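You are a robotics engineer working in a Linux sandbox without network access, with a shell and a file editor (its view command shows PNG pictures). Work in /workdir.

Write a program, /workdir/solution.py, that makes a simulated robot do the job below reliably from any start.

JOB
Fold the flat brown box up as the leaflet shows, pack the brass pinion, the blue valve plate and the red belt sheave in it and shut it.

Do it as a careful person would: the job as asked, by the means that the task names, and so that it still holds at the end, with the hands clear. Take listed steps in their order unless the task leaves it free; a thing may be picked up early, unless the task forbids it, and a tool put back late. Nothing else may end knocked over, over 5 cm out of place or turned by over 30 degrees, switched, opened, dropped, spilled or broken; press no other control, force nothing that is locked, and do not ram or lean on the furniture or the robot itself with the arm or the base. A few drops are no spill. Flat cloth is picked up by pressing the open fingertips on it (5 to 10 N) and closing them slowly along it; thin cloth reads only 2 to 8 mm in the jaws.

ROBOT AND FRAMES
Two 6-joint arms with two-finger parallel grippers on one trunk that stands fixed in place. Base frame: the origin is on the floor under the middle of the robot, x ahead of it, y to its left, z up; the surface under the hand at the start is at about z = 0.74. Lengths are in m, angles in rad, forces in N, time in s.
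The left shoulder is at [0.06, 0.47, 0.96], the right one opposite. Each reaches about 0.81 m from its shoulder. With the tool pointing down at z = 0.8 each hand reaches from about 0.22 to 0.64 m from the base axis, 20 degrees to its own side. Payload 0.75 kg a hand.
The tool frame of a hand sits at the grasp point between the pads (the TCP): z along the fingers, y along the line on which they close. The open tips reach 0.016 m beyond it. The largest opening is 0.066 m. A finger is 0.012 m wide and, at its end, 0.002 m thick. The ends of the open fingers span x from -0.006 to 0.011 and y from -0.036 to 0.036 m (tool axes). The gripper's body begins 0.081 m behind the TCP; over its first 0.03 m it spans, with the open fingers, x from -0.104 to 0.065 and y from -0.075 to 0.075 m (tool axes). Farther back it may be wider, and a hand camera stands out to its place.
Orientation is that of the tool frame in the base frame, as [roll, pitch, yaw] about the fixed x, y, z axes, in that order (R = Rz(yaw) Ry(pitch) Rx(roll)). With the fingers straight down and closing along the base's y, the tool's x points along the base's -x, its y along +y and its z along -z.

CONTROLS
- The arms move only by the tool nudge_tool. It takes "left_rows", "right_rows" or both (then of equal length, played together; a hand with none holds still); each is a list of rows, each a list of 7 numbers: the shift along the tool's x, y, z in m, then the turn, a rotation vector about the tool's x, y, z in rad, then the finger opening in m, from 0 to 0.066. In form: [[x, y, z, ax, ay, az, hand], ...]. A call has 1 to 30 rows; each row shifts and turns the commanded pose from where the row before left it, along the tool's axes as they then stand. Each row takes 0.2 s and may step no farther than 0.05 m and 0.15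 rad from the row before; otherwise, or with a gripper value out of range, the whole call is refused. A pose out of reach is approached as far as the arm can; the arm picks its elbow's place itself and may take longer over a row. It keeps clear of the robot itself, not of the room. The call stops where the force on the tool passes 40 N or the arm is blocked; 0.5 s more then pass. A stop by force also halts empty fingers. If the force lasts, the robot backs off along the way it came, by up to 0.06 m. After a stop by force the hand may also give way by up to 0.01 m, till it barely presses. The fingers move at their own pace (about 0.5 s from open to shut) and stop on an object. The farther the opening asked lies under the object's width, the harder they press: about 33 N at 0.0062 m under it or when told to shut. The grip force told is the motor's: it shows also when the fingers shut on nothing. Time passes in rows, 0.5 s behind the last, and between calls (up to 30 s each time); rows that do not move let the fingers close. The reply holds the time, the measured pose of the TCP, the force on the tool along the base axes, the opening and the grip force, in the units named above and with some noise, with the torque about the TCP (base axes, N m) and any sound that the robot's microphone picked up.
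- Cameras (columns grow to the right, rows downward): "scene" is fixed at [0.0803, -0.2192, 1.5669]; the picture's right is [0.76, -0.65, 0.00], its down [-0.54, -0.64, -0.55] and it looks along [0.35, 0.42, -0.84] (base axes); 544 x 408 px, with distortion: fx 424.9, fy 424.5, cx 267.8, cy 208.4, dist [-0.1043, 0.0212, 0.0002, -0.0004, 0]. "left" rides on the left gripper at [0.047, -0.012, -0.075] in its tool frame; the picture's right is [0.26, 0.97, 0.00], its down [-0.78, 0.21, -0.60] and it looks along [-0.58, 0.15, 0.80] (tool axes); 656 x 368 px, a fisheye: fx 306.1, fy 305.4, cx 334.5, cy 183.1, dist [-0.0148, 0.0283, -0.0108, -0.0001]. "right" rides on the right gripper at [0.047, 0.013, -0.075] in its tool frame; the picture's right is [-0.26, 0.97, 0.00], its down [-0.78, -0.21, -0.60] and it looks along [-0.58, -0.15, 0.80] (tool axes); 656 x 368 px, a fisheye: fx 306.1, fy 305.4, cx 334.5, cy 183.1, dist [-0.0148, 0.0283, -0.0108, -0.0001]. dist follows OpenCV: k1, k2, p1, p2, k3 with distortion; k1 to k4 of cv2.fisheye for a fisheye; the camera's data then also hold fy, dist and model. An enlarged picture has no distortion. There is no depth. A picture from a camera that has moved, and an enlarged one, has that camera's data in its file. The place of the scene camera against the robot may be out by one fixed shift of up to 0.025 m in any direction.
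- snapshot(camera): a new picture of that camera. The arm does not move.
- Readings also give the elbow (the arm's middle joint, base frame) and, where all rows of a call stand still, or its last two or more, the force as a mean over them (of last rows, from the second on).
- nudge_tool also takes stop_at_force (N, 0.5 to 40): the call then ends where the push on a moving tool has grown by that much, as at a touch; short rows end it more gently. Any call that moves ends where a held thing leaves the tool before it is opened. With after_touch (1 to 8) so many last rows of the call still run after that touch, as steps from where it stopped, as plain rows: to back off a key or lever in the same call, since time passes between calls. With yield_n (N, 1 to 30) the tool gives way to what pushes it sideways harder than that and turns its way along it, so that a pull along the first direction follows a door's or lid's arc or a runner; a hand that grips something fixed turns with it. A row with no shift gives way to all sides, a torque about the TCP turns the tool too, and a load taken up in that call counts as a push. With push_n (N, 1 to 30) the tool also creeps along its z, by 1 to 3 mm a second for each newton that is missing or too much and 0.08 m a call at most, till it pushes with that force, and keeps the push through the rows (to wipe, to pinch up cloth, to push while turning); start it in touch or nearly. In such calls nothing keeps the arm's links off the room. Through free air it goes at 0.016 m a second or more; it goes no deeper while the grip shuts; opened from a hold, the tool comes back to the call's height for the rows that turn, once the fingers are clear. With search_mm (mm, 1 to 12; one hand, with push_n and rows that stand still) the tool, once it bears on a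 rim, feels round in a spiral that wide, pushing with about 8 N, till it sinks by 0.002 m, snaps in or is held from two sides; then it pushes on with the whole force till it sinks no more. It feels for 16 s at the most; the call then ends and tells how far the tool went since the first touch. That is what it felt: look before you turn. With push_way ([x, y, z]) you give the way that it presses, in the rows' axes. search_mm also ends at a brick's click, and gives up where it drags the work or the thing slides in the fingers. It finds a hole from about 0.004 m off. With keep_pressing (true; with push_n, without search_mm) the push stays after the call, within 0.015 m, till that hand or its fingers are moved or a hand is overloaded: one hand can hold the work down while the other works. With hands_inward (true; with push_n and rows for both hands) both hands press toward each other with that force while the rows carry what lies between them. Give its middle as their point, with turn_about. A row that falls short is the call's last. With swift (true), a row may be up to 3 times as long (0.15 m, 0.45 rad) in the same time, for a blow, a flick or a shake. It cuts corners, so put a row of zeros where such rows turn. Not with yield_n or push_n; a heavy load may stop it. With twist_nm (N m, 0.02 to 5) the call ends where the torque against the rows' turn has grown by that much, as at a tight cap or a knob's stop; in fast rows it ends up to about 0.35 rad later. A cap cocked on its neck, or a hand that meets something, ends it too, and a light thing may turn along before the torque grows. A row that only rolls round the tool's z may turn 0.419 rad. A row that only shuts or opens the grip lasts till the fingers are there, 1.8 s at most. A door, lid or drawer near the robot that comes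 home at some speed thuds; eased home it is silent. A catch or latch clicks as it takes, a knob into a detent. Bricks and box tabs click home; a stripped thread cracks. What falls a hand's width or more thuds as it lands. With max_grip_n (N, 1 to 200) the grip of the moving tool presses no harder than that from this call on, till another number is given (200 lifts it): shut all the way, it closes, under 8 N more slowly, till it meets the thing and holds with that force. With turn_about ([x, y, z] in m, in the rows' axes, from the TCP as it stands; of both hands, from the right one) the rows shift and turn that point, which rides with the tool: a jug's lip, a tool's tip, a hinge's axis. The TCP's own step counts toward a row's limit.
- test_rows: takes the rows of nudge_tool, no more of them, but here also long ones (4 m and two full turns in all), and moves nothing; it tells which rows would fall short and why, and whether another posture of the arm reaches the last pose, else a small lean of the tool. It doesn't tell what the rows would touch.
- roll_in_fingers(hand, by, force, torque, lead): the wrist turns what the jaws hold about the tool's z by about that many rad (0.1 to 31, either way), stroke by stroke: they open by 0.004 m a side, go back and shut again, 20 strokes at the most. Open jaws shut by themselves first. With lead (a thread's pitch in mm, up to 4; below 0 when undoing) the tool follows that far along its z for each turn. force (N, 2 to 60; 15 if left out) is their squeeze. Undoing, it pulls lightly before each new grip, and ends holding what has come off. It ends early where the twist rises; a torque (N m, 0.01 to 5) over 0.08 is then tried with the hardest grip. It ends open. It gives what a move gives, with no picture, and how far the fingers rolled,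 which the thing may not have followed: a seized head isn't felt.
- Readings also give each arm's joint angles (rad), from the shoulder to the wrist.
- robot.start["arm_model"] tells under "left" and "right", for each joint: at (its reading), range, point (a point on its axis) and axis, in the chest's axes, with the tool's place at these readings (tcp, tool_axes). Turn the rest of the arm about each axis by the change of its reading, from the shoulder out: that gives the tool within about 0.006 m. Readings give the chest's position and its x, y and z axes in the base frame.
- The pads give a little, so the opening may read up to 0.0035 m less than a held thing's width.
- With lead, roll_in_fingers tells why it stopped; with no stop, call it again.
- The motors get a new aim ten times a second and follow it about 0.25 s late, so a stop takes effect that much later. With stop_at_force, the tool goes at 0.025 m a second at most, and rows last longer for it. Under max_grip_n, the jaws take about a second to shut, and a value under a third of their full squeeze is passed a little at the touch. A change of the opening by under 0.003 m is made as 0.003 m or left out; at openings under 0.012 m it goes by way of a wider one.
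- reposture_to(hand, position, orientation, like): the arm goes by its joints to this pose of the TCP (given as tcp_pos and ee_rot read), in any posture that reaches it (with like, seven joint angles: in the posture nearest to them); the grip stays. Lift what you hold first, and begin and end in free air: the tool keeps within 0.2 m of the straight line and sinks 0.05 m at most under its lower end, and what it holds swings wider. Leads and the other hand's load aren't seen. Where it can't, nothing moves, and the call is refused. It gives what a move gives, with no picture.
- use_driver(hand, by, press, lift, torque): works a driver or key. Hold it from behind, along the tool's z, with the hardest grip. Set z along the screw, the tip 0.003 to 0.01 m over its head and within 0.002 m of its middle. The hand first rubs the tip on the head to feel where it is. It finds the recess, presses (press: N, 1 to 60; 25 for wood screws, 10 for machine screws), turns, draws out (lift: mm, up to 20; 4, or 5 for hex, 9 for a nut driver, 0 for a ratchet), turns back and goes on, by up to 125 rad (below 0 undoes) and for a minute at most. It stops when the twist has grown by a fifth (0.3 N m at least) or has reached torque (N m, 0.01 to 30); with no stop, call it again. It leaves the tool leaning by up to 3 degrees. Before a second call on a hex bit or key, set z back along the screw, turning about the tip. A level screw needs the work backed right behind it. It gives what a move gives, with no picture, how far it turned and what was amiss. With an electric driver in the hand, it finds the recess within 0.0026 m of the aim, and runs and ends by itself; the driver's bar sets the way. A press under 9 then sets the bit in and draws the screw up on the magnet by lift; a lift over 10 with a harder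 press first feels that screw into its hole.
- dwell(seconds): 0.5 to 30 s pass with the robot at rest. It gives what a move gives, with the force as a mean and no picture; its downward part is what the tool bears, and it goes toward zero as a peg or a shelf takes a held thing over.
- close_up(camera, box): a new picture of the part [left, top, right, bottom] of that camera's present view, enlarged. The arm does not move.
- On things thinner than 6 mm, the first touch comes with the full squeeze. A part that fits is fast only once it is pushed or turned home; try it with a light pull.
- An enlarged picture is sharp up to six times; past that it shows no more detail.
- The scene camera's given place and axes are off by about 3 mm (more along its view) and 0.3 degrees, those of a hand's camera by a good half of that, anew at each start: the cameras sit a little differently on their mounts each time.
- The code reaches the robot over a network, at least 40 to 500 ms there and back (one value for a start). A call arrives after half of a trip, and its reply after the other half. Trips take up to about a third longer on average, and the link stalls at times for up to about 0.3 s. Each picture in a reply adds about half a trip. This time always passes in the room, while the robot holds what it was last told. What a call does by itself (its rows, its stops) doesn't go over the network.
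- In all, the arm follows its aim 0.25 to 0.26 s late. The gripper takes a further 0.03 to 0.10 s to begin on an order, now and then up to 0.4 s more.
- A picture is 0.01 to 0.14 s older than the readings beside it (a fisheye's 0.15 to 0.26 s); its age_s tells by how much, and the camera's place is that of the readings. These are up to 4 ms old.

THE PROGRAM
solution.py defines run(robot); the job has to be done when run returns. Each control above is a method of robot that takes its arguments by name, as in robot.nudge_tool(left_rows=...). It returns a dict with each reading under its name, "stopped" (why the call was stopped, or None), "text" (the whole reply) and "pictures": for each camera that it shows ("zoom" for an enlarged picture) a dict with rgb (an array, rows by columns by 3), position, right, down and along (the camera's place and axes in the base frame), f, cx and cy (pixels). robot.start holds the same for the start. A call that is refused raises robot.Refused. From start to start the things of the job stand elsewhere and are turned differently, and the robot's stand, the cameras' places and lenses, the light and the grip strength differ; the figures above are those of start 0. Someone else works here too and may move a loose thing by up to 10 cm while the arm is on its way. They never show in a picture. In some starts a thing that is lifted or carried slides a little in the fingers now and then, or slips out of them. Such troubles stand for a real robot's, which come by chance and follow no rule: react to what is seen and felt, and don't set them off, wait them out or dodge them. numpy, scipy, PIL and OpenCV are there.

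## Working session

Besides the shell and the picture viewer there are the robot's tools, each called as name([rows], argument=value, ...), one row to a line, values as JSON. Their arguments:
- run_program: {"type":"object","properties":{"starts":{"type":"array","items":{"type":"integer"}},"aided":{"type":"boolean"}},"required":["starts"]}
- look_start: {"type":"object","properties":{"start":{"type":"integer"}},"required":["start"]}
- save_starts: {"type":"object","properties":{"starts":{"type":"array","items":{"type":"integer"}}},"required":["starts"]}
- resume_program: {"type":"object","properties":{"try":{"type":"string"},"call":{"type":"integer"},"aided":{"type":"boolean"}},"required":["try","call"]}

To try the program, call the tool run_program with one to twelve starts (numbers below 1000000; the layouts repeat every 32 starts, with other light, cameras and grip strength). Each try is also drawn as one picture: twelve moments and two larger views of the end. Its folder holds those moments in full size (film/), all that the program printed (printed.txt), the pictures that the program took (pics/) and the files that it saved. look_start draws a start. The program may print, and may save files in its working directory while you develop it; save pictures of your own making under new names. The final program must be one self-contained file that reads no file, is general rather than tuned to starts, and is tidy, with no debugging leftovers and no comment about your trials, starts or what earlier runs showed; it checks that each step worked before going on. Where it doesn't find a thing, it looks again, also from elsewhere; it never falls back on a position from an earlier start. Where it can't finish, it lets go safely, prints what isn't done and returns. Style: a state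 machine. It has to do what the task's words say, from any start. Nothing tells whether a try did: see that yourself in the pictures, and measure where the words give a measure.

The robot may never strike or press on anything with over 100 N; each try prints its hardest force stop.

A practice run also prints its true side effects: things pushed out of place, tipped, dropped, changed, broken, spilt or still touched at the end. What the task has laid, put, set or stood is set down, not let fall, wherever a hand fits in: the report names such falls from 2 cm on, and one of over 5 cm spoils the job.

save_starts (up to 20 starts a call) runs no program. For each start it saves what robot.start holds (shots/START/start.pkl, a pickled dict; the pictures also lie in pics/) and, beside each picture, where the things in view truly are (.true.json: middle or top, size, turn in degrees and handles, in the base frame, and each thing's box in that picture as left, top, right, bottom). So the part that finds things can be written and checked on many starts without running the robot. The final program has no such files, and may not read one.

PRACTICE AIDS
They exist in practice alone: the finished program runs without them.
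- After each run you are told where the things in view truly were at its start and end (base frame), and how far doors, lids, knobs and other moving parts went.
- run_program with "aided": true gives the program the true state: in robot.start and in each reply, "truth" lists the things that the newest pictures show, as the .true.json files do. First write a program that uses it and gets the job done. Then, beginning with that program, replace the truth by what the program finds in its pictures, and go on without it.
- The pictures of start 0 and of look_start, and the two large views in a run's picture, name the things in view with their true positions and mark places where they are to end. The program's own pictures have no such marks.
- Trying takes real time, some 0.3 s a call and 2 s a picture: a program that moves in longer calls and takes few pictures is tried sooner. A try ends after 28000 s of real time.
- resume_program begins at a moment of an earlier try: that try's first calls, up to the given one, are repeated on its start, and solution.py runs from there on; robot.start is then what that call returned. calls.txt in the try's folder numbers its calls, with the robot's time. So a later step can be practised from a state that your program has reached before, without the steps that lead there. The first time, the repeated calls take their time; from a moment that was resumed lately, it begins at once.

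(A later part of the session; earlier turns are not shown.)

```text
truly, parts that move: flat brown box left side turns from 90 (shut) to 0 (open) degrees: 0 at the start, 0 to 149.2 on the way, 89.5 at the end; flat brown box left front ear turns from 90 (shut) to 0 (open) degrees: -0 at the start, -38.8 to 142.9 on the way, 89.6 at the end; flat brown box left back ear turns from 90 (shut) to 0 (open) degrees: 0 at the start, -38.7 to 139.2 on the way, 89.4 at the end; flat brown box front wall turns from 90 (shut) to 0 (open) degrees: -0 at the start, -0 to 90.7 on the way, 89.4 at the end; flat brown box back wall turns from 90 (shut) to 0 (open) degrees: -0 at the start, -0.1 to 90.6 on the way, 87.4 at the end; flat brown box wall top turns from 90 (shut) to 0 (open) degrees: -0 at the start, -0.1 to 97.5 on the way, 91.1 at the end; flat brown box inner wall turns from 90 (shut) to 0 (open) degrees: 0 at the start, 0 to 108.7 on the way, 88 at the end; flat brown box left lid wing turns from 90 (shut) to 0 (open) degrees: 0 at the start, 0 to 166.3 on the way, 95.8 at the end
The box is folded, packed and shut.
fS=92 nS=90 fFE=90 nFE=90 fBE=95 nBE=89 FW=89 WT=91 IW=88 BW=87 L=94 fW=95 nW=96 FL=85 real 1013

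start 233: the program ran to its end; ended at 612 s after 296 calls; force stops 0; side effects: none; picture: runs/138_start233/film.png
truly, at the start (base frame, m): flat brown box middle [0.439, 0.175, 0.741], turned -11.0 degrees; brass pinion middle [0.44, -0.144, 0.749], turned -84.0 degrees; flat brown box inside top [0.439, 0.176, 0.743], turned -11.0 degrees; blue valve plate middle [0.35, -0.117, 0.749], turned 0.0 degrees; red belt sheave middle [0.468, -0.302, 0.749], turned 81.0 degrees; flat brown box left side middle [0.327, 0.196, 0.741], turned to 0.0 degrees (shut 90.0, open 0.0); flat brown box left front ear middle [0.308, 0.096, 0.741], turned to -0.0 degrees (shut 90.0, open 0.0); flat brown box front wall middle [0.42, 0.077, 0.741], turned to -0.0 degrees (shut 90.0, open 0.0); flat brown box wall top middle [0.415, 0.052, 0.741], turned to -0.0 degrees (shut 90.0, open 0.0); flat brown box inner wall middle [0.41, 0.027, 0.741], turned to 0.0 degrees (shut 90.0, open 0.0); flat brown box left back ear middle [0.346, 0.293, 0.741], turned to 0.0 degrees (shut 90.0, open 0.0); flat brown box back wall middle [0.458, 0.272, 0.741], turned to -0.0 degrees (shut 90.0, open 0.0); flat brown box right side middle [0.551, 0.153, 0.741], turned to 0.0 degrees (shut 90.0, open 0.0); flat brown box right front ear middle [0.532, 0.053, 0.741], turned to -0.0 degrees (shut 90.0, open 0.0); flat brown box left lid wing middle [0.374, 0.387, 0.741], turned to 0.0 degrees (shut 90.0, open 0.0); flat brown box lid middle [0.475, 0.364, 0.741], turned to 0.0 degrees (shut 90.0, open 0.0)
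truly, at the end (base frame, m): flat brown box wall top middle [0.396, -0.088, 0.787], turned to 86.9 degrees (shut 90.0, open 0.0); flat brown box front wall middle [0.396, -0.091, 0.764], turned to 89.3 degrees (shut 90.0, open 0.0); flat brown box inner wall middle [0.396, -0.084, 0.765], turned to 92.2 degrees (shut 90.0, open 0.0); flat brown box lid flap middle [0.396, -0.079, 0.767], turned to 86.4 degrees (shut 90.0, open 0.0); flat brown box lid middle [0.397, -0.007, 0.786], turned to 93.2 degrees (shut 90.0, open 0.0); flat brown box left lid wing middle [0.311, -0.009, 0.769], turned to 93.1 degrees (shut 90.0, open 0.0); flat brown box left side middle [0.305, -0.013, 0.764], turned to 89.2 degrees (shut 90.0, open 0.0); flat brown box right side middle [0.488, -0.015, 0.764], turned to 90.3 degrees (shut 90.0, open 0.0); flat brown box back wall middle [0.398, 0.064, 0.764], turned to 87.2 degrees (shut 90.0, open 0.0); flat brown box left back ear middle [0.331, 0.06, 0.764], turned to 89.3 degrees (shut 90.0, open 0.0); leaflet middle [0.723, 0.22, 0.873], turned -90.0 degrees
truly, parts that move: flat brown box left side turns from 90 (shut) to 0 (open) degrees: 0 at the start, 0 to 147.7 on the way, 89.2 at the end; flat brown box left front ear turns from 90 (shut) to 0 (open) degrees: -0 at the start, -31.3 to 138.9 on the way, 89.6 at the end; flat brown box front wall turns from 90 (shut) to 0 (open) degrees: -0 at the start, -0 to 90.6 on the way, 89.3 at the end; flat brown box wall top turns from 90 (shut) to 0 (open) degrees: -0 at the start, -0.1 to 96.8 on the way, 86.9 at the end; flat brown box inner wall turns from 90 (shut) to 0 (open) degrees: 0 at the start, -0.6 to 108.3 on the way, 92.2 at the end; flat brown box left back ear turns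 from 90 (shut) to 0 (open) degrees: 0 at the start, -31.3 to 137.4 on the way, 89.3 at the end; flat brown box back wall turns from 90 (shut) to 0 (open) degrees: -0 at the start, -0.1 to 90.6 on the way, 87.2 at the end; flat brown box right side turns from 90 (shut) to 0 (open) degrees: 0 at the start, 0 to 147.6 on the way, 90.3 at the end
The box is folded, packed and shut.
fS=90 nS=89 fFE=90 nFE=90 fBE=90 nBE=89 FW=89 WT=87 IW=92 BW=87 L=93 fW=94 nW=93 FL=86 real 923

start 234: the program ran to its end; ended at 607 s after 298 calls; force stops 0; side effects: none; picture: runs/138_start234/film.png
truly, at the start (base frame, m): flat brown box middle [0.387, 0.083, 0.741], turned -37.0 degrees; brass pinion middle [0.284, -0.095, 0.749], turned 175.0 degrees; flat brown box inside top [0.388, 0.085, 0.743], turned -37.0 degrees; blue valve plate middle [0.391, -0.317, 0.749], turned -6.0 degrees; red belt sheave middle [0.551, -0.123, 0.749], turned -70.0 degrees; flat brown box left side middle [0.295, 0.152, 0.741], turned to 0.0 degrees (shut 90.0, open 0.0); flat brown box front wall middle [0.327, 0.004, 0.741], turned to -0.0 degrees (shut 90.0, open 0.0); flat brown box left front ear middle [0.235, 0.07, 0.741], turned to -0.0 degrees (shut 90.0, open 0.0); flat brown box wall top middle [0.312, -0.017, 0.741], turned to -0.0 degrees (shut 90.0, open 0.0); flat brown box back wall middle [0.446, 0.163, 0.741], turned to -0.0 degrees (shut 90.0, open 0.0); flat brown box inner wall middle [0.297, -0.037, 0.741], turned to 0.0 degrees (shut 90.0, open 0.0); flat brown box left back ear middle [0.355, 0.231, 0.741], turned to 0.0 degrees (shut 90.0, open 0.0); flat brown box right side middle [0.478, 0.015, 0.741], turned to 0.0 degrees (shut 90.0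, open 0.0); flat brown box right front ear middle [0.417, -0.066, 0.741], turned to -0.0 degrees (shut 90.0, open 0.0); flat brown box right back ear middle [0.537, 0.094, 0.741], turned to 0.0 degrees (shut 90.0, open 0.0); flat brown box lid middle [0.503, 0.238, 0.741], turned to 0.0 degrees (shut 90.0, open 0.0)
truly, at the end (base frame, m): flat brown box wall top middle [0.396, -0.083, 0.786], turned to 91.1 degrees (shut 90.0, open 0.0); flat brown box front wall middle [0.396, -0.087, 0.764], turned to 89.3 degrees (shut 90.0, open 0.0); flat brown box inner wall middle [0.396, -0.08, 0.764], turned to 88.0 degrees (shut 90.0, open 0.0); flat brown box lid flap middle [0.396, -0.075, 0.764], turned to 85.2 degrees (shut 90.0, open 0.0); flat brown box lid middle [0.396, -0.003, 0.784], turned to 94.4 degrees (shut 90.0, open 0.0); flat brown box left lid wing middle [0.311, -0.005, 0.767], turned to 95.3 degrees (shut 90.0, open 0.0); flat brown box left side middle [0.304, -0.01, 0.764], turned to 89.6 degrees (shut 90.0, open 0.0); flat brown box right side middle [0.488, -0.01, 0.764], turned to 90.1 degrees (shut 90.0, open 0.0); flat brown box back wall middle [0.396, 0.068, 0.764], turned to 87.3 degrees (shut 90.0, open 0.0); leaflet middle [0.747, 0.219, 0.873], turned -74.0 degrees
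truly, parts that move: flat brown box left side turns from 90 (shut) to 0 (open) degrees: 0 at the start, 0 to 149 on the way, 89.6 at the end; flat brown box front wall turns from 90 (shut) to 0 (open) degrees: -0 at the start, -0 to 90.7 on the way, 89.3 at the end; flat brown box left front ear turns from 90 (shut) to 0 (open) degrees: -0 at the start, -37.2 to 141.3 on the way, 89.6 at the end; flat brown box wall top turns from 90 (shut) to 0 (open) degrees: -0 at the start, -0.1 to 98.7 on the way, 91.1 at the end; flat brown box back wall turns from 90 (shut) to 0 (open) degrees: -0 at the start, -0.1 to 90.6 on the way, 87.3 at the end; flat brown box inner wall turns from 90 (shut) to 0 (open) degrees: 0 at the start, 0 to 108.6 on the way, 88 at the end; flat brown box left back ear turns from 90 (shut) to 0 (open) degrees: 0 at the start, -37.2 to 139.2 on the way, 89.4 at the end; flat brown box right side turns from 90 (shut) to 0 (open) degrees: 0 at the start, 0 to 149 on the way, 90.1 at the end
The box is folded, packed and shut.
fS=90 nS=90 fFE=90 nFE=90 fBE=89 nBE=89 FW=89 WT=91 IW=88 BW=87 L=94 fW=95 nW=95 FL=85 real 946

start 235: the program ran to its end; ended at 670 s after 308 calls; force stops 0; side effects: none; picture: runs/138_start235/film.png
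truly, at the start (base frame, m): flat brown box middle [0.371, 0.237, 0.741], turned -39.0 degrees; brass pinion middle [0.511, -0.174, 0.749], turned 161.0 degrees; flat brown box inside top [0.372, 0.239, 0.743], turned -39.0 degrees; blue valve plate middle [0.48, -0.252, 0.749], turned -8.0 degrees; red belt sheave middle [0.47, -0.067, 0.749], turned -22.0 degrees; flat brown box front wall middle [0.308, 0.161, 0.741], turned to -0.0 degrees (shut 90.0, open 0.0); flat brown box wall top middle [0.291, 0.141, 0.741], turned to -0.0 degrees (shut 90.0, open 0.0); flat brown box inner wall middle [0.275, 0.121, 0.741], turned to 0.0 degrees (shut 90.0, open 0.0); flat brown box right front ear middle [0.394, 0.086, 0.741], turned to -0.0 degrees (shut 90.0, open 0.0); flat brown box left front ear middle [0.218, 0.231, 0.741], turned to -0.0 degrees (shut 90.0, open 0.0); flat brown box right side middle [0.459, 0.165, 0.741], turned to 0.0 degrees (shut 90.0, open 0.0); flat brown box left side middle [0.282, 0.31, 0.741], turned to 0.0 degrees (shut 90.0, open 0.0); flat brown box back wall middle [0.434, 0.314, 0.741], turned to -0.0 degrees (shut 90.0, open 0.0); flat brown box right back ear middle [0.521, 0.241, 0.741], turned to 0.0 degrees (shut 90.0, open 0.0); flat brown box left back ear middle [0.345, 0.386, 0.741], turned to 0.0 degrees (shut 90.0, open 0.0); flat brown box lid middle [0.493, 0.387, 0.741], turned to 0.0 degrees (shut 90.0, open 0.0)
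truly, at the end (base frame, m): flat brown box middle [0.396, -0.009, 0.741], turned 0.0 degrees; flat brown box wall top middle [0.396, -0.082, 0.787], turned to 90.1 degrees (shut 90.0, open 0.0); flat brown box front wall middle [0.396, -0.086, 0.764], turned to 89.3 degrees (shut 90.0, open 0.0); flat brown box inner wall middle [0.396, -0.078, 0.764], turned to 89.0 degrees (shut 90.0, open 0.0); flat brown box lid flap middle [0.396, -0.074, 0.767], turned to 86.2 degrees (shut 90.0, open 0.0); flat brown box lid middle [0.396, -0.002, 0.786], turned to 93.4 degrees (shut 90.0, open 0.0); flat brown box left lid wing middle [0.31, -0.004, 0.769], turned to 94.7 degrees (shut 90.0, open 0.0); flat brown box left side middle [0.304, -0.008, 0.764], turned to 89.5 degrees (shut 90.0, open 0.0); flat brown box right side middle [0.487, -0.009, 0.764], turned to 90.6 degrees (shut 90.0, open 0.0); flat brown box back wall middle [0.396, 0.069, 0.764], turned to 87.3 degrees (shut 90.0, open 0.0); flat brown box left back ear middle [0.33, 0.065, 0.764], turned to 89.4 degrees (shut 90.0, open 0.0); leaflet middle [0.75, 0.194, 0.873], turned -86.0 degrees
truly, parts that move: flat brown box front wall turns from 90 (shut) to 0 (open) degrees: -0 at the start, -0 to 90.6 on the way, 89.3 at the end; flat brown box wall top turns from 90 (shut) to 0 (open) degrees: -0 at the start, -0.1 to 97 on the way, 90.1 at the end; flat brown box inner wall turns from 90 (shut) to 0 (open) degrees: 0 at the start, 0 to 99.3 on the way, 89 at the end; flat brown box right front ear turns from 90 (shut) to 0 (open) degrees: -0 at the start, -32.3 to 126.3 on the way, 89.6 at the end; flat brown box left front ear turns from 90 (shut) to 0 (open) degrees: -0 at the start, -42.2 to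 135.6 on the way, 89.6 at the end; flat brown box right side turns from 90 (shut) to 0 (open) degrees: 0 at the start, 0 to 147.9 on the way, 90.6 at the end; flat brown box left side turns from 90 (shut) to 0 (open) degrees: 0 at the start, 0 to 150.3 on the way, 89.5 at the end; flat brown box back wall turns from 90 (shut) to 0 (open) degrees: -0 at the start, -0.1 to 90.6 on the way, 87.3 at the end
The box is folded, packed and shut.
fS=91 nS=90 fFE=90 nFE=90 fBE=89 nBE=89 FW=89 WT=90 IW=89 BW=87 L=93 fW=93 nW=95 FL=86 real 1009

start 236: the program ran to its end; ended at 689 s after 297 calls; force stops 0; side effects: none; picture: runs/138_start236/film.png
truly, at the start (base frame, m): flat brown box middle [0.333, 0.156, 0.741], turned 19.0 degrees; brass pinion middle [0.524, -0.181, 0.749], turned 52.0 degrees; flat brown box inside top [0.333, 0.158, 0.743], turned 19.0 degrees; blue valve plate middle [0.301, -0.077, 0.749], turned -106.0 degrees; red belt sheave middle [0.434, -0.18, 0.749], turned 169.0 degrees; flat brown box front wall middle [0.366, 0.063, 0.741], turned to -0.0 degrees (shut 90.0, open 0.0); flat brown box wall top middle [0.375, 0.038, 0.741], turned to -0.0 degrees (shut 90.0, open 0.0); flat brown box inner wall middle [0.383, 0.014, 0.741], turned to 0.0 degrees (shut 90.0, open 0.0); flat brown box left front ear middle [0.259, 0.023, 0.741], turned to -0.0 degrees (shut 90.0, open 0.0); flat brown box left side middle [0.226, 0.119, 0.741], turned to 0.0 degrees (shut 90.0, open 0.0); flat brown box right front ear middle [0.475, 0.098, 0.741], turned to -0.0 degrees (shut 90.0, open 0.0); flat brown box right side middle [0.441, 0.194, 0.741], turned to 0.0 degrees (shut 90.0, open 0.0); flat brown box back wall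 middle [0.3, 0.25, 0.741], turned to -0.0 degrees (shut 90.0, open 0.0); flat brown box left back ear middle [0.193, 0.212, 0.741], turned to 0.0 degrees (shut 90.0, open 0.0); flat brown box right back ear middle [0.408, 0.287, 0.741], turned to 0.0 degrees (shut 90.0, open 0.0); flat brown box lid middle [0.269, 0.339, 0.741], turned to -0.0 degrees (shut 90.0, open 0.0)
truly, at the end (base frame, m): flat brown box middle [0.39, -0.014, 0.741], turned 0.0 degrees; flat brown box inside top [0.39, -0.012, 0.743], turned 0.0 degrees; flat brown box wall top middle [0.39, -0.087, 0.787], turned to 88.9 degrees (shut 90.0, open 0.0); flat brown box front wall middle [0.39, -0.091, 0.764], turned to 89.3 degrees (shut 90.0, open 0.0); flat brown box inner wall middle [0.39, -0.084, 0.765], turned to 90.2 degrees (shut 90.0, open 0.0); flat brown box lid flap middle [0.39, -0.079, 0.765], turned to 85.6 degrees (shut 90.0, open 0.0); flat brown box lid middle [0.39, -0.007, 0.785], turned to 94.0 degrees (shut 90.0, open 0.0); flat brown box left lid wing middle [0.305, -0.009, 0.768], turned to 96.2 degrees (shut 90.0, open 0.0); flat brown box left side middle [0.299, -0.013, 0.764], turned to 89.5 degrees (shut 90.0, open 0.0); flat brown box right side middle [0.481, -0.014, 0.764], turned to 91.6 degrees (shut 90.0, open 0.0); flat brown box back wall middle [0.391, 0.064, 0.764], turned to 87.3 degrees (shut 90.0, open 0.0); flat brown box left back ear middle [0.325, 0.06, 0.764], turned to 89.4 degrees (shut 90.0, open 0.0); leaflet middle [0.709, 0.272, 0.873], turned -86.0 degrees
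truly, parts that move: flat brown box front wall turns from 90 (shut) to 0 (open) degrees: -0 at the start, -0 to 90.6 on the way, 89.3 at the end; flat brown box wall top turns from 90 (shut) to 0 (open) degrees: -0 at the start, -0.1 to 90.7 on the way, 88.9 at the end; flat brown box inner wall turns from 90 (shut) to 0 (open) degrees: 0 at the start, 0 to 107.9 on the way, 90.2 at the end; flat brown box left front ear turns from 90 (shut) to 0 (open) degrees: -0 at the start, -42.1 to 133 on the way, 89.6 at the end; flat brown box left side turns from 90 (shut) to 0 (open) degrees: 0 at the start, 0 to 150.2 on the way, 89.5 at the end; flat brown box right front ear turns from 90 (shut) to 0 (open) degrees: -0 at the start, -33.6 to 125.8 on the way, 89.6 at the end; flat brown box right side turns from 90 (shut) to 0 (open) degrees: 0 at the start, 0 to 148.3 on the way, 91.6 at the end; flat brown box back wall turns from 90 (shut) to 0 (open) degrees: -0 at the start, -0.2 to 90.6 on the way, 87.3 at the end
The box is folded, packed and shut.
fS=92 nS=90 fFE=90 nFE=90 fBE=92 nBE=89 FW=89 WT=89 IW=90 BW=87 L=94 fW=96 nW=96 FL=86 real 1008

start 237: the program ran to its end; ended at 619 s after 298 calls; force stops 0; side effects: none; picture: runs/138_start237/film.png
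truly, at the start (base frame, m): flat brown box middle [0.352, 0.12, 0.741], turned 12.0 degrees; brass pinion middle [0.529, -0.103, 0.749], turned 52.0 degrees; flat brown box inside top [0.352, 0.122, 0.743], turned 12.0 degrees; blue valve plate middle [0.278, -0.16, 0.749], turned 146.0 degrees; red belt sheave middle [0.378, -0.175, 0.749], turned 25.0 degrees; flat brown box back wall middle [0.332, 0.217, 0.741], turned to -0.0 degrees (shut 90.0, open 0.0); flat brown box right side middle [0.464, 0.144, 0.741], turned to 0.0 degrees (shut 90.0, open 0.0); flat brown box right back ear middle [0.443, 0.24, 0.741], turned to 0.0 degrees (shut 90.0, open 0.0); flat brown box front wall middle [0.373, 0.023, 0.741], turned to -0.0 degrees (shut 90.0, open 0.0); flat brown box lid middle [0.312, 0.309, 0.741], turned to 0.0 degrees (shut 90.0, open 0.0); flat brown box left side middle [0.241, 0.096, 0.741], turned to 0.0 degrees (shut 90.0, open 0.0); flat brown box left back ear middle [0.22, 0.193, 0.741], turned to 0.0 degrees (shut 90.0, open 0.0); flat brown box right front ear middle [0.485, 0.044, 0.741], turned to -0.0 degrees (shut 90.0, open 0.0); flat brown box right lid wing middle [0.413, 0.334, 0.741], turned to 0.0 degrees (shut 90.0, open 0.0); flat brown box wall top middle [0.379, -0.002, 0.741], turned to -0.0 degrees (shut 90.0, open 0.0); flat brown box inner wall middle [0.384, -0.027, 0.741], turned to 0.0 degrees (shut 90.0, open 0.0)
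truly, at the end (base frame, m): flat brown box middle [0.394, -0.016, 0.741], turned -1.0 degrees; flat brown box wall top middle [0.393, -0.089, 0.786], turned to 93.6 degrees (shut 90.0, open 0.0); flat brown box front wall middle [0.393, -0.092, 0.764], turned to 89.4 degrees (shut 90.0, open 0.0); flat brown box inner wall middle [0.393, -0.085, 0.764], turned to 85.5 degrees (shut 90.0, open 0.0); flat brown box lid flap middle [0.393, -0.081, 0.765], turned to 85.5 degrees (shut 90.0, open 0.0); flat brown box lid middle [0.394, -0.009, 0.785], turned to 94.0 degrees (shut 90.0, open 0.0); flat brown box left lid wing middle [0.308, -0.01, 0.768], turned to 95.8 degrees (shut 90.0, open 0.0); flat brown box left side middle [0.302, -0.015, 0.764], turned to 90.0 degrees (shut 90.0, open 0.0); flat brown box right side middle [0.485, -0.017, 0.764], turned to 90.0 degrees (shut 90.0, open 0.0); flat brown box back wall middle [0.394, 0.062, 0.764], turned to 87.3 degrees (shut 90.0, open 0.0); flat brown box left back ear middle [0.328, 0.059, 0.764], turned to 89.4 degrees (shut 90.0, open 0.0); leaflet middle [0.768, 0.218, 0.873], turned -82.0 degrees
truly, parts that move: flat brown box back wall turns from 90 (shut) to 0 (open) degrees: -0 at the start, -0.4 to 90.6 on the way, 87.3 at the end; flat brown box right side turns from 90 (shut) to 0 (open) degrees: 0 at the start, 0 to 151.5 on the way, 90 at the end; flat brown box right back ear turns from 90 (shut) to 0 (open) degrees: 0 at the start, -45.4 to 130.9 on the way, 89.4 at the end; flat brown box front wall turns from 90 (shut) to 0 (open) degrees: -0 at the start, -0 to 90.6 on the way, 89.4 at the end; flat brown box lid turns from 90 (shut) to 0 (open) degrees: 0 at the start, -0.1 to 94 on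 the way, 94 at the end; flat brown box left side turns from 90 (shut) to 0 (open) degrees: 0 at the start, 0 to 148.6 on the way, 90 at the end; flat brown box left back ear turns from 90 (shut) to 0 (open) degrees: 0 at the start, -35.5 to 140.5 on the way, 89.4 at the end; flat brown box right front ear turns from 90 (shut) to 0 (open) degrees: -0 at the start, -45.4 to 133.7 on the way, 89.6 at the end
The box is folded, packed and shut.
fS=90 nS=90 fFE=90 nFE=90 fBE=89 nBE=89 FW=89 WT=94 IW=86 BW=87 L=94 fW=94 nW=96 FL=86 real 922

start 238: the program ran to its end; ended at 655 s after 294 calls; force stops 0; side effects: none; picture: runs/138_start238/film.png
truly, at the start (base frame, m): flat brown box middle [0.419, 0.017, 0.741], turned -7.0 degrees; brass pinion middle [0.292, -0.276, 0.749], turned -168.0 degrees; flat brown box inside top [0.419, 0.019, 0.743], turned -7.0 degrees; blue valve plate middle [0.323, -0.189, 0.749], turned 29.0 degrees; red belt sheave middle [0.601, -0.138, 0.749], turned -168.0 degrees; flat brown box inner wall middle [0.399, -0.132, 0.741], turned to 0.0 degrees (shut 90.0, open 0.0); flat brown box wall top middle [0.402, -0.107, 0.741], turned to -0.0 degrees (shut 90.0, open 0.0); flat brown box front wall middle [0.406, -0.081, 0.741], turned to -0.0 degrees (shut 90.0, open 0.0); flat brown box left front ear middle [0.292, -0.069, 0.741], turned to -0.0 degrees (shut 90.0, open 0.0); flat brown box left side middle [0.306, 0.032, 0.741], turned to 0.0 degrees (shut 90.0, open 0.0); flat brown box left back ear middle [0.319, 0.13, 0.741], turned to 0.0 degrees (shut 90.0, open 0.0); flat brown box right front ear middle [0.519, -0.099, 0.741], turned to -0.0 degrees (shut 90.0, open 0.0); flat brown box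 back wall middle [0.432, 0.116, 0.741], turned to -0.0 degrees (shut 90.0, open 0.0); flat brown box left lid wing middle [0.341, 0.225, 0.741], turned to 0.0 degrees (shut 90.0, open 0.0); flat brown box lid middle [0.444, 0.209, 0.741], turned to 0.0 degrees (shut 90.0, open 0.0); flat brown box right side middle [0.532, 0.002, 0.741], turned to 0.0 degrees (shut 90.0, open 0.0)
truly, at the end (base frame, m): flat brown box wall top middle [0.396, -0.093, 0.787], turned to 88.2 degrees (shut 90.0, open 0.0); flat brown box front wall middle [0.396, -0.096, 0.764], turned to 89.3 degrees (shut 90.0, open 0.0); flat brown box inner wall middle [0.396, -0.089, 0.765], turned to 90.9 degrees (shut 90.0, open 0.0); flat brown box lid flap middle [0.396, -0.085, 0.765], turned to 85.8 degrees (shut 90.0, open 0.0); flat brown box lid middle [0.397, -0.013, 0.785], turned to 93.8 degrees (shut 90.0, open 0.0); flat brown box left lid wing middle [0.311, -0.014, 0.768], turned to 93.5 degrees (shut 90.0, open 0.0); flat brown box left side middle [0.305, -0.018, 0.764], turned to 89.6 degrees (shut 90.0, open 0.0); flat brown box right lid wing middle [0.482, -0.016, 0.768], turned to 96.9 degrees (shut 90.0, open 0.0); flat brown box right side middle [0.489, -0.021, 0.764], turned to 90.1 degrees (shut 90.0, open 0.0); flat brown box back wall middle [0.398, 0.058, 0.764], turned to 87.3 degrees (shut 90.0, open 0.0); flat brown box left back ear middle [0.332, 0.055, 0.764], turned to 89.4 degrees (shut 90.0, open 0.0); leaflet middle [0.74, 0.137, 0.873], turned -74.0 degrees
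truly, parts that move: flat brown box inner wall turns from 90 (shut) to 0 (open) degrees: 0 at the start, 0 to 100.9 on the way, 90.9 at the end; flat brown box wall top turns from 90 (shut) to 0 (open) degrees: -0 at the start, -0.1 to 97.8 on the way, 88.2 at the end; flat brown box front wall turns from 90 (shut) to 0 (open) degrees: -0 at the start, -0 to 90.7 on the way, 89.3 at the end; flat brown box left front ear turns from 90 (shut) to 0 (open) degrees: -0 at the start, -36.4 to 130.4 on the way, 89.6 at the end; flat brown box left side turns from 90 (shut) to 0 (open) degrees: 0 at the start, 0 to 148.8 on the way, 89.6 at the end; flat brown box left back ear turns from 90 (shut) to 0 (open) degrees: 0 at the start, -36.4 to 139.7 on the way, 89.4 at the end; flat brown box right front ear turns from 90 (shut) to 0 (open) degrees: -0 at the start, -45.1 to 136.4 on the way, 89.6 at the end; flat brown box back wall turns from 90 (shut) to 0 (open) degrees: -0 at the start, -0.1 to 90.6 on the way, 87.3 at the end
The box is folded, packed and shut.
fS=90 nS=90 fFE=90 nFE=90 fBE=89 nBE=89 FW=89 WT=88 IW=91 BW=87 L=94 fW=97 nW=94 FL=86 real 965
```

```bash
cd /workdir; ls dev; ls runs/138_start230 | head -80; grep -c WRIST runs/138_*/log.txt
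```

```text
10_math.py
20_box.py
30_arm.py
40_sight.py
45_parts.py
50_job.py
60_pack.py
70_lid.py
80_job.py
dbg.py
dry.py
ed.py
final
geo.py
harness.py
leaflet.png
load.py
mk
mont.py
old
out
partset.py
plans.py
relook.py
tabs.py
calls.txt
d_004.jpg
d_008.jpg
d_012.jpg
d_016.jpg
d_060.jpg
d_065.jpg
d_069.jpg
d_074.jpg
d_078.jpg
d_083.jpg
d_092.jpg
d_098.jpg
d_103.jpg
d_112.jpg
d_118.jpg
d_123.jpg
d_129.jpg
d_135.jpg
d_141.jpg
d_147.jpg
d_152.jpg
d_157.jpg
d_162.jpg
d_174.jpg
d_179.jpg
d_184.jpg
d_195.jpg
d_200.jpg
d_205.jpg
d_216.jpg
d_221.jpg
d_226.jpg
d_237.jpg
d_242.jpg
film
film.png
log.txt
pics
printed.txt
solution.py
state_0_FIND.pkl
state_112_BACK_EARS.pkl
state_129_FRONT_EARS.pkl
state_147_FRONT_WALL.pkl
state_16_CLEAR.pkl
state_179_FRONT_WALL.pkl
state_200_FRONT_WALL.pkl
state_221_FRONT_WALL.pkl
state_55_PLACE.pkl
state_55_TURN.pkl
state_74_FAR_SIDE.pkl
state_92_NEAR_SIDE.pkl
t_CLEAR.png
t_FAR_SIDE.png
t_TURN.png
runs/138_start218/log.txt:2
runs/138_start228/log.txt:1
runs/138_start229/log.txt:4
runs/138_start230/log.txt:0
runs/138_start231/log.txt:2
runs/138_start232/log.txt:3
runs/138_start233/log.txt:6
runs/138_start234/log.txt:5
runs/138_start235/log.txt:2
runs/138_start236/log.txt:1
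runs/138_start237/log.txt:2
runs/138_start238/log.txt:2
```

```bash
cd /workdir; grep -n "def \|^class " dev/50_job.py; wc -l dev/*.py
```

```text
16:def sweep(crease, low, high):
21:def finger_corners(axes, outward, opening, depth):
31:class Hands:
34:    def __init__(self, robot):
42:    def box(self):
45:    def view(self, arm=None):
51:    def overview(self, middle, size):
64:    def look(self, mm=3.0, degrees=2.0, folds=(), calibrating=False):
86:    def tool(self, toward_u, toward_v, closing):
92:    def upright(arm, point, roll):
102:    def rise(arm, height=SAFE):
109:    def hover(self, arm, tip, axes, opening, height=SAFE):
115:    def land(arm, tip, force):
123:    def pin(self, arm, u, v, axes, force=25.0, w=3):
129:    def drag(self, goal, arms, posture=None):
153:    def site(self, x, y, yaw, front=0.0):
157:    def shift(self, arm, x, y, front=0.0):
163:    def check_hold(self, arm, folds=()):
172:    def foothold(self, goal, points):
174:        def worth(point):
181:    def stroke(self, goal, lefts, rights):
186:        def posture(arm, tip, turned):
207:    def turn_round(self):
211:        def spots(side, turn):
224:    def line_up(self, x, y):
228:        def spots(*places):
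238:    def straighten(self):
242:    def stand_by(self, *arms):
250:class Flap:
253:    def __init__(self, box, name, along, width, axes, opening):
260:    def spoke(self, degrees):
263:    def tip(self, degrees, radius, under=HALF):
268:class Card(Hands):
271:    def raise_edge(self, arm, holder, flap, push, top):
289:    def let_down(self, arm, holder, flap):
298:    def bend(self, arm, flap, peak, moment):
329:    def fold_up(self, name, width, lifting, bending, least, goal, moment):
334:        def flap(along, lean, opening):
356:class Folding(Card):
359:    def fold_side(self, sign):
370:    def fold_ear(self, arm, name, axes, peak):
376:        def way(degrees):
379:        def pose(degrees, clear=0.0):
399:    def fold_ears(self, end):
403:        def step_back():
425:    def square_side(self, arm, sign):
440:    def curl(self):
443:    def front_spot(self, wall, top, inner, radius):
448:    def kink_front(self, arm, holder):
461:    def at_front(self, arm, a, b, elevation, gap, push, shut=False, **how):
466:    def behind_front(self, arm, a, b, elevation, gap, push):
470:    def on_inner(self, arm, turn, radius, rear=-1.5, bearing=True):
478:    def raise_front(self, arm):
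482:        def behind(angles):
502:    def raise_curled(self, arm):
512:    def roll_over(self, arm):
525:    def crimp(self, arm):
539:    def seat_tabs(self, arm):
564:    def lift_front(self, arm, holder):
577:    def fold_front(self):
    60 dev/10_math.py
   137 dev/20_box.py
   234 dev/30_arm.py
   349 dev/40_sight.py
    65 dev/45_parts.py
   611 dev/50_job.py
   243 dev/60_pack.py
   236 dev/70_lid.py
   106 dev/80_job.py
    18 dev/dbg.py
    31 dev/dry.py
     4 dev/ed.py
    38 dev/geo.py
   122 dev/harness.py
     8 dev/load.py
    11 dev/mont.py
    42 dev/partset.py
    12 dev/plans.py
    17 dev/relook.py
    16 dev/tabs.py
  2360 total
```

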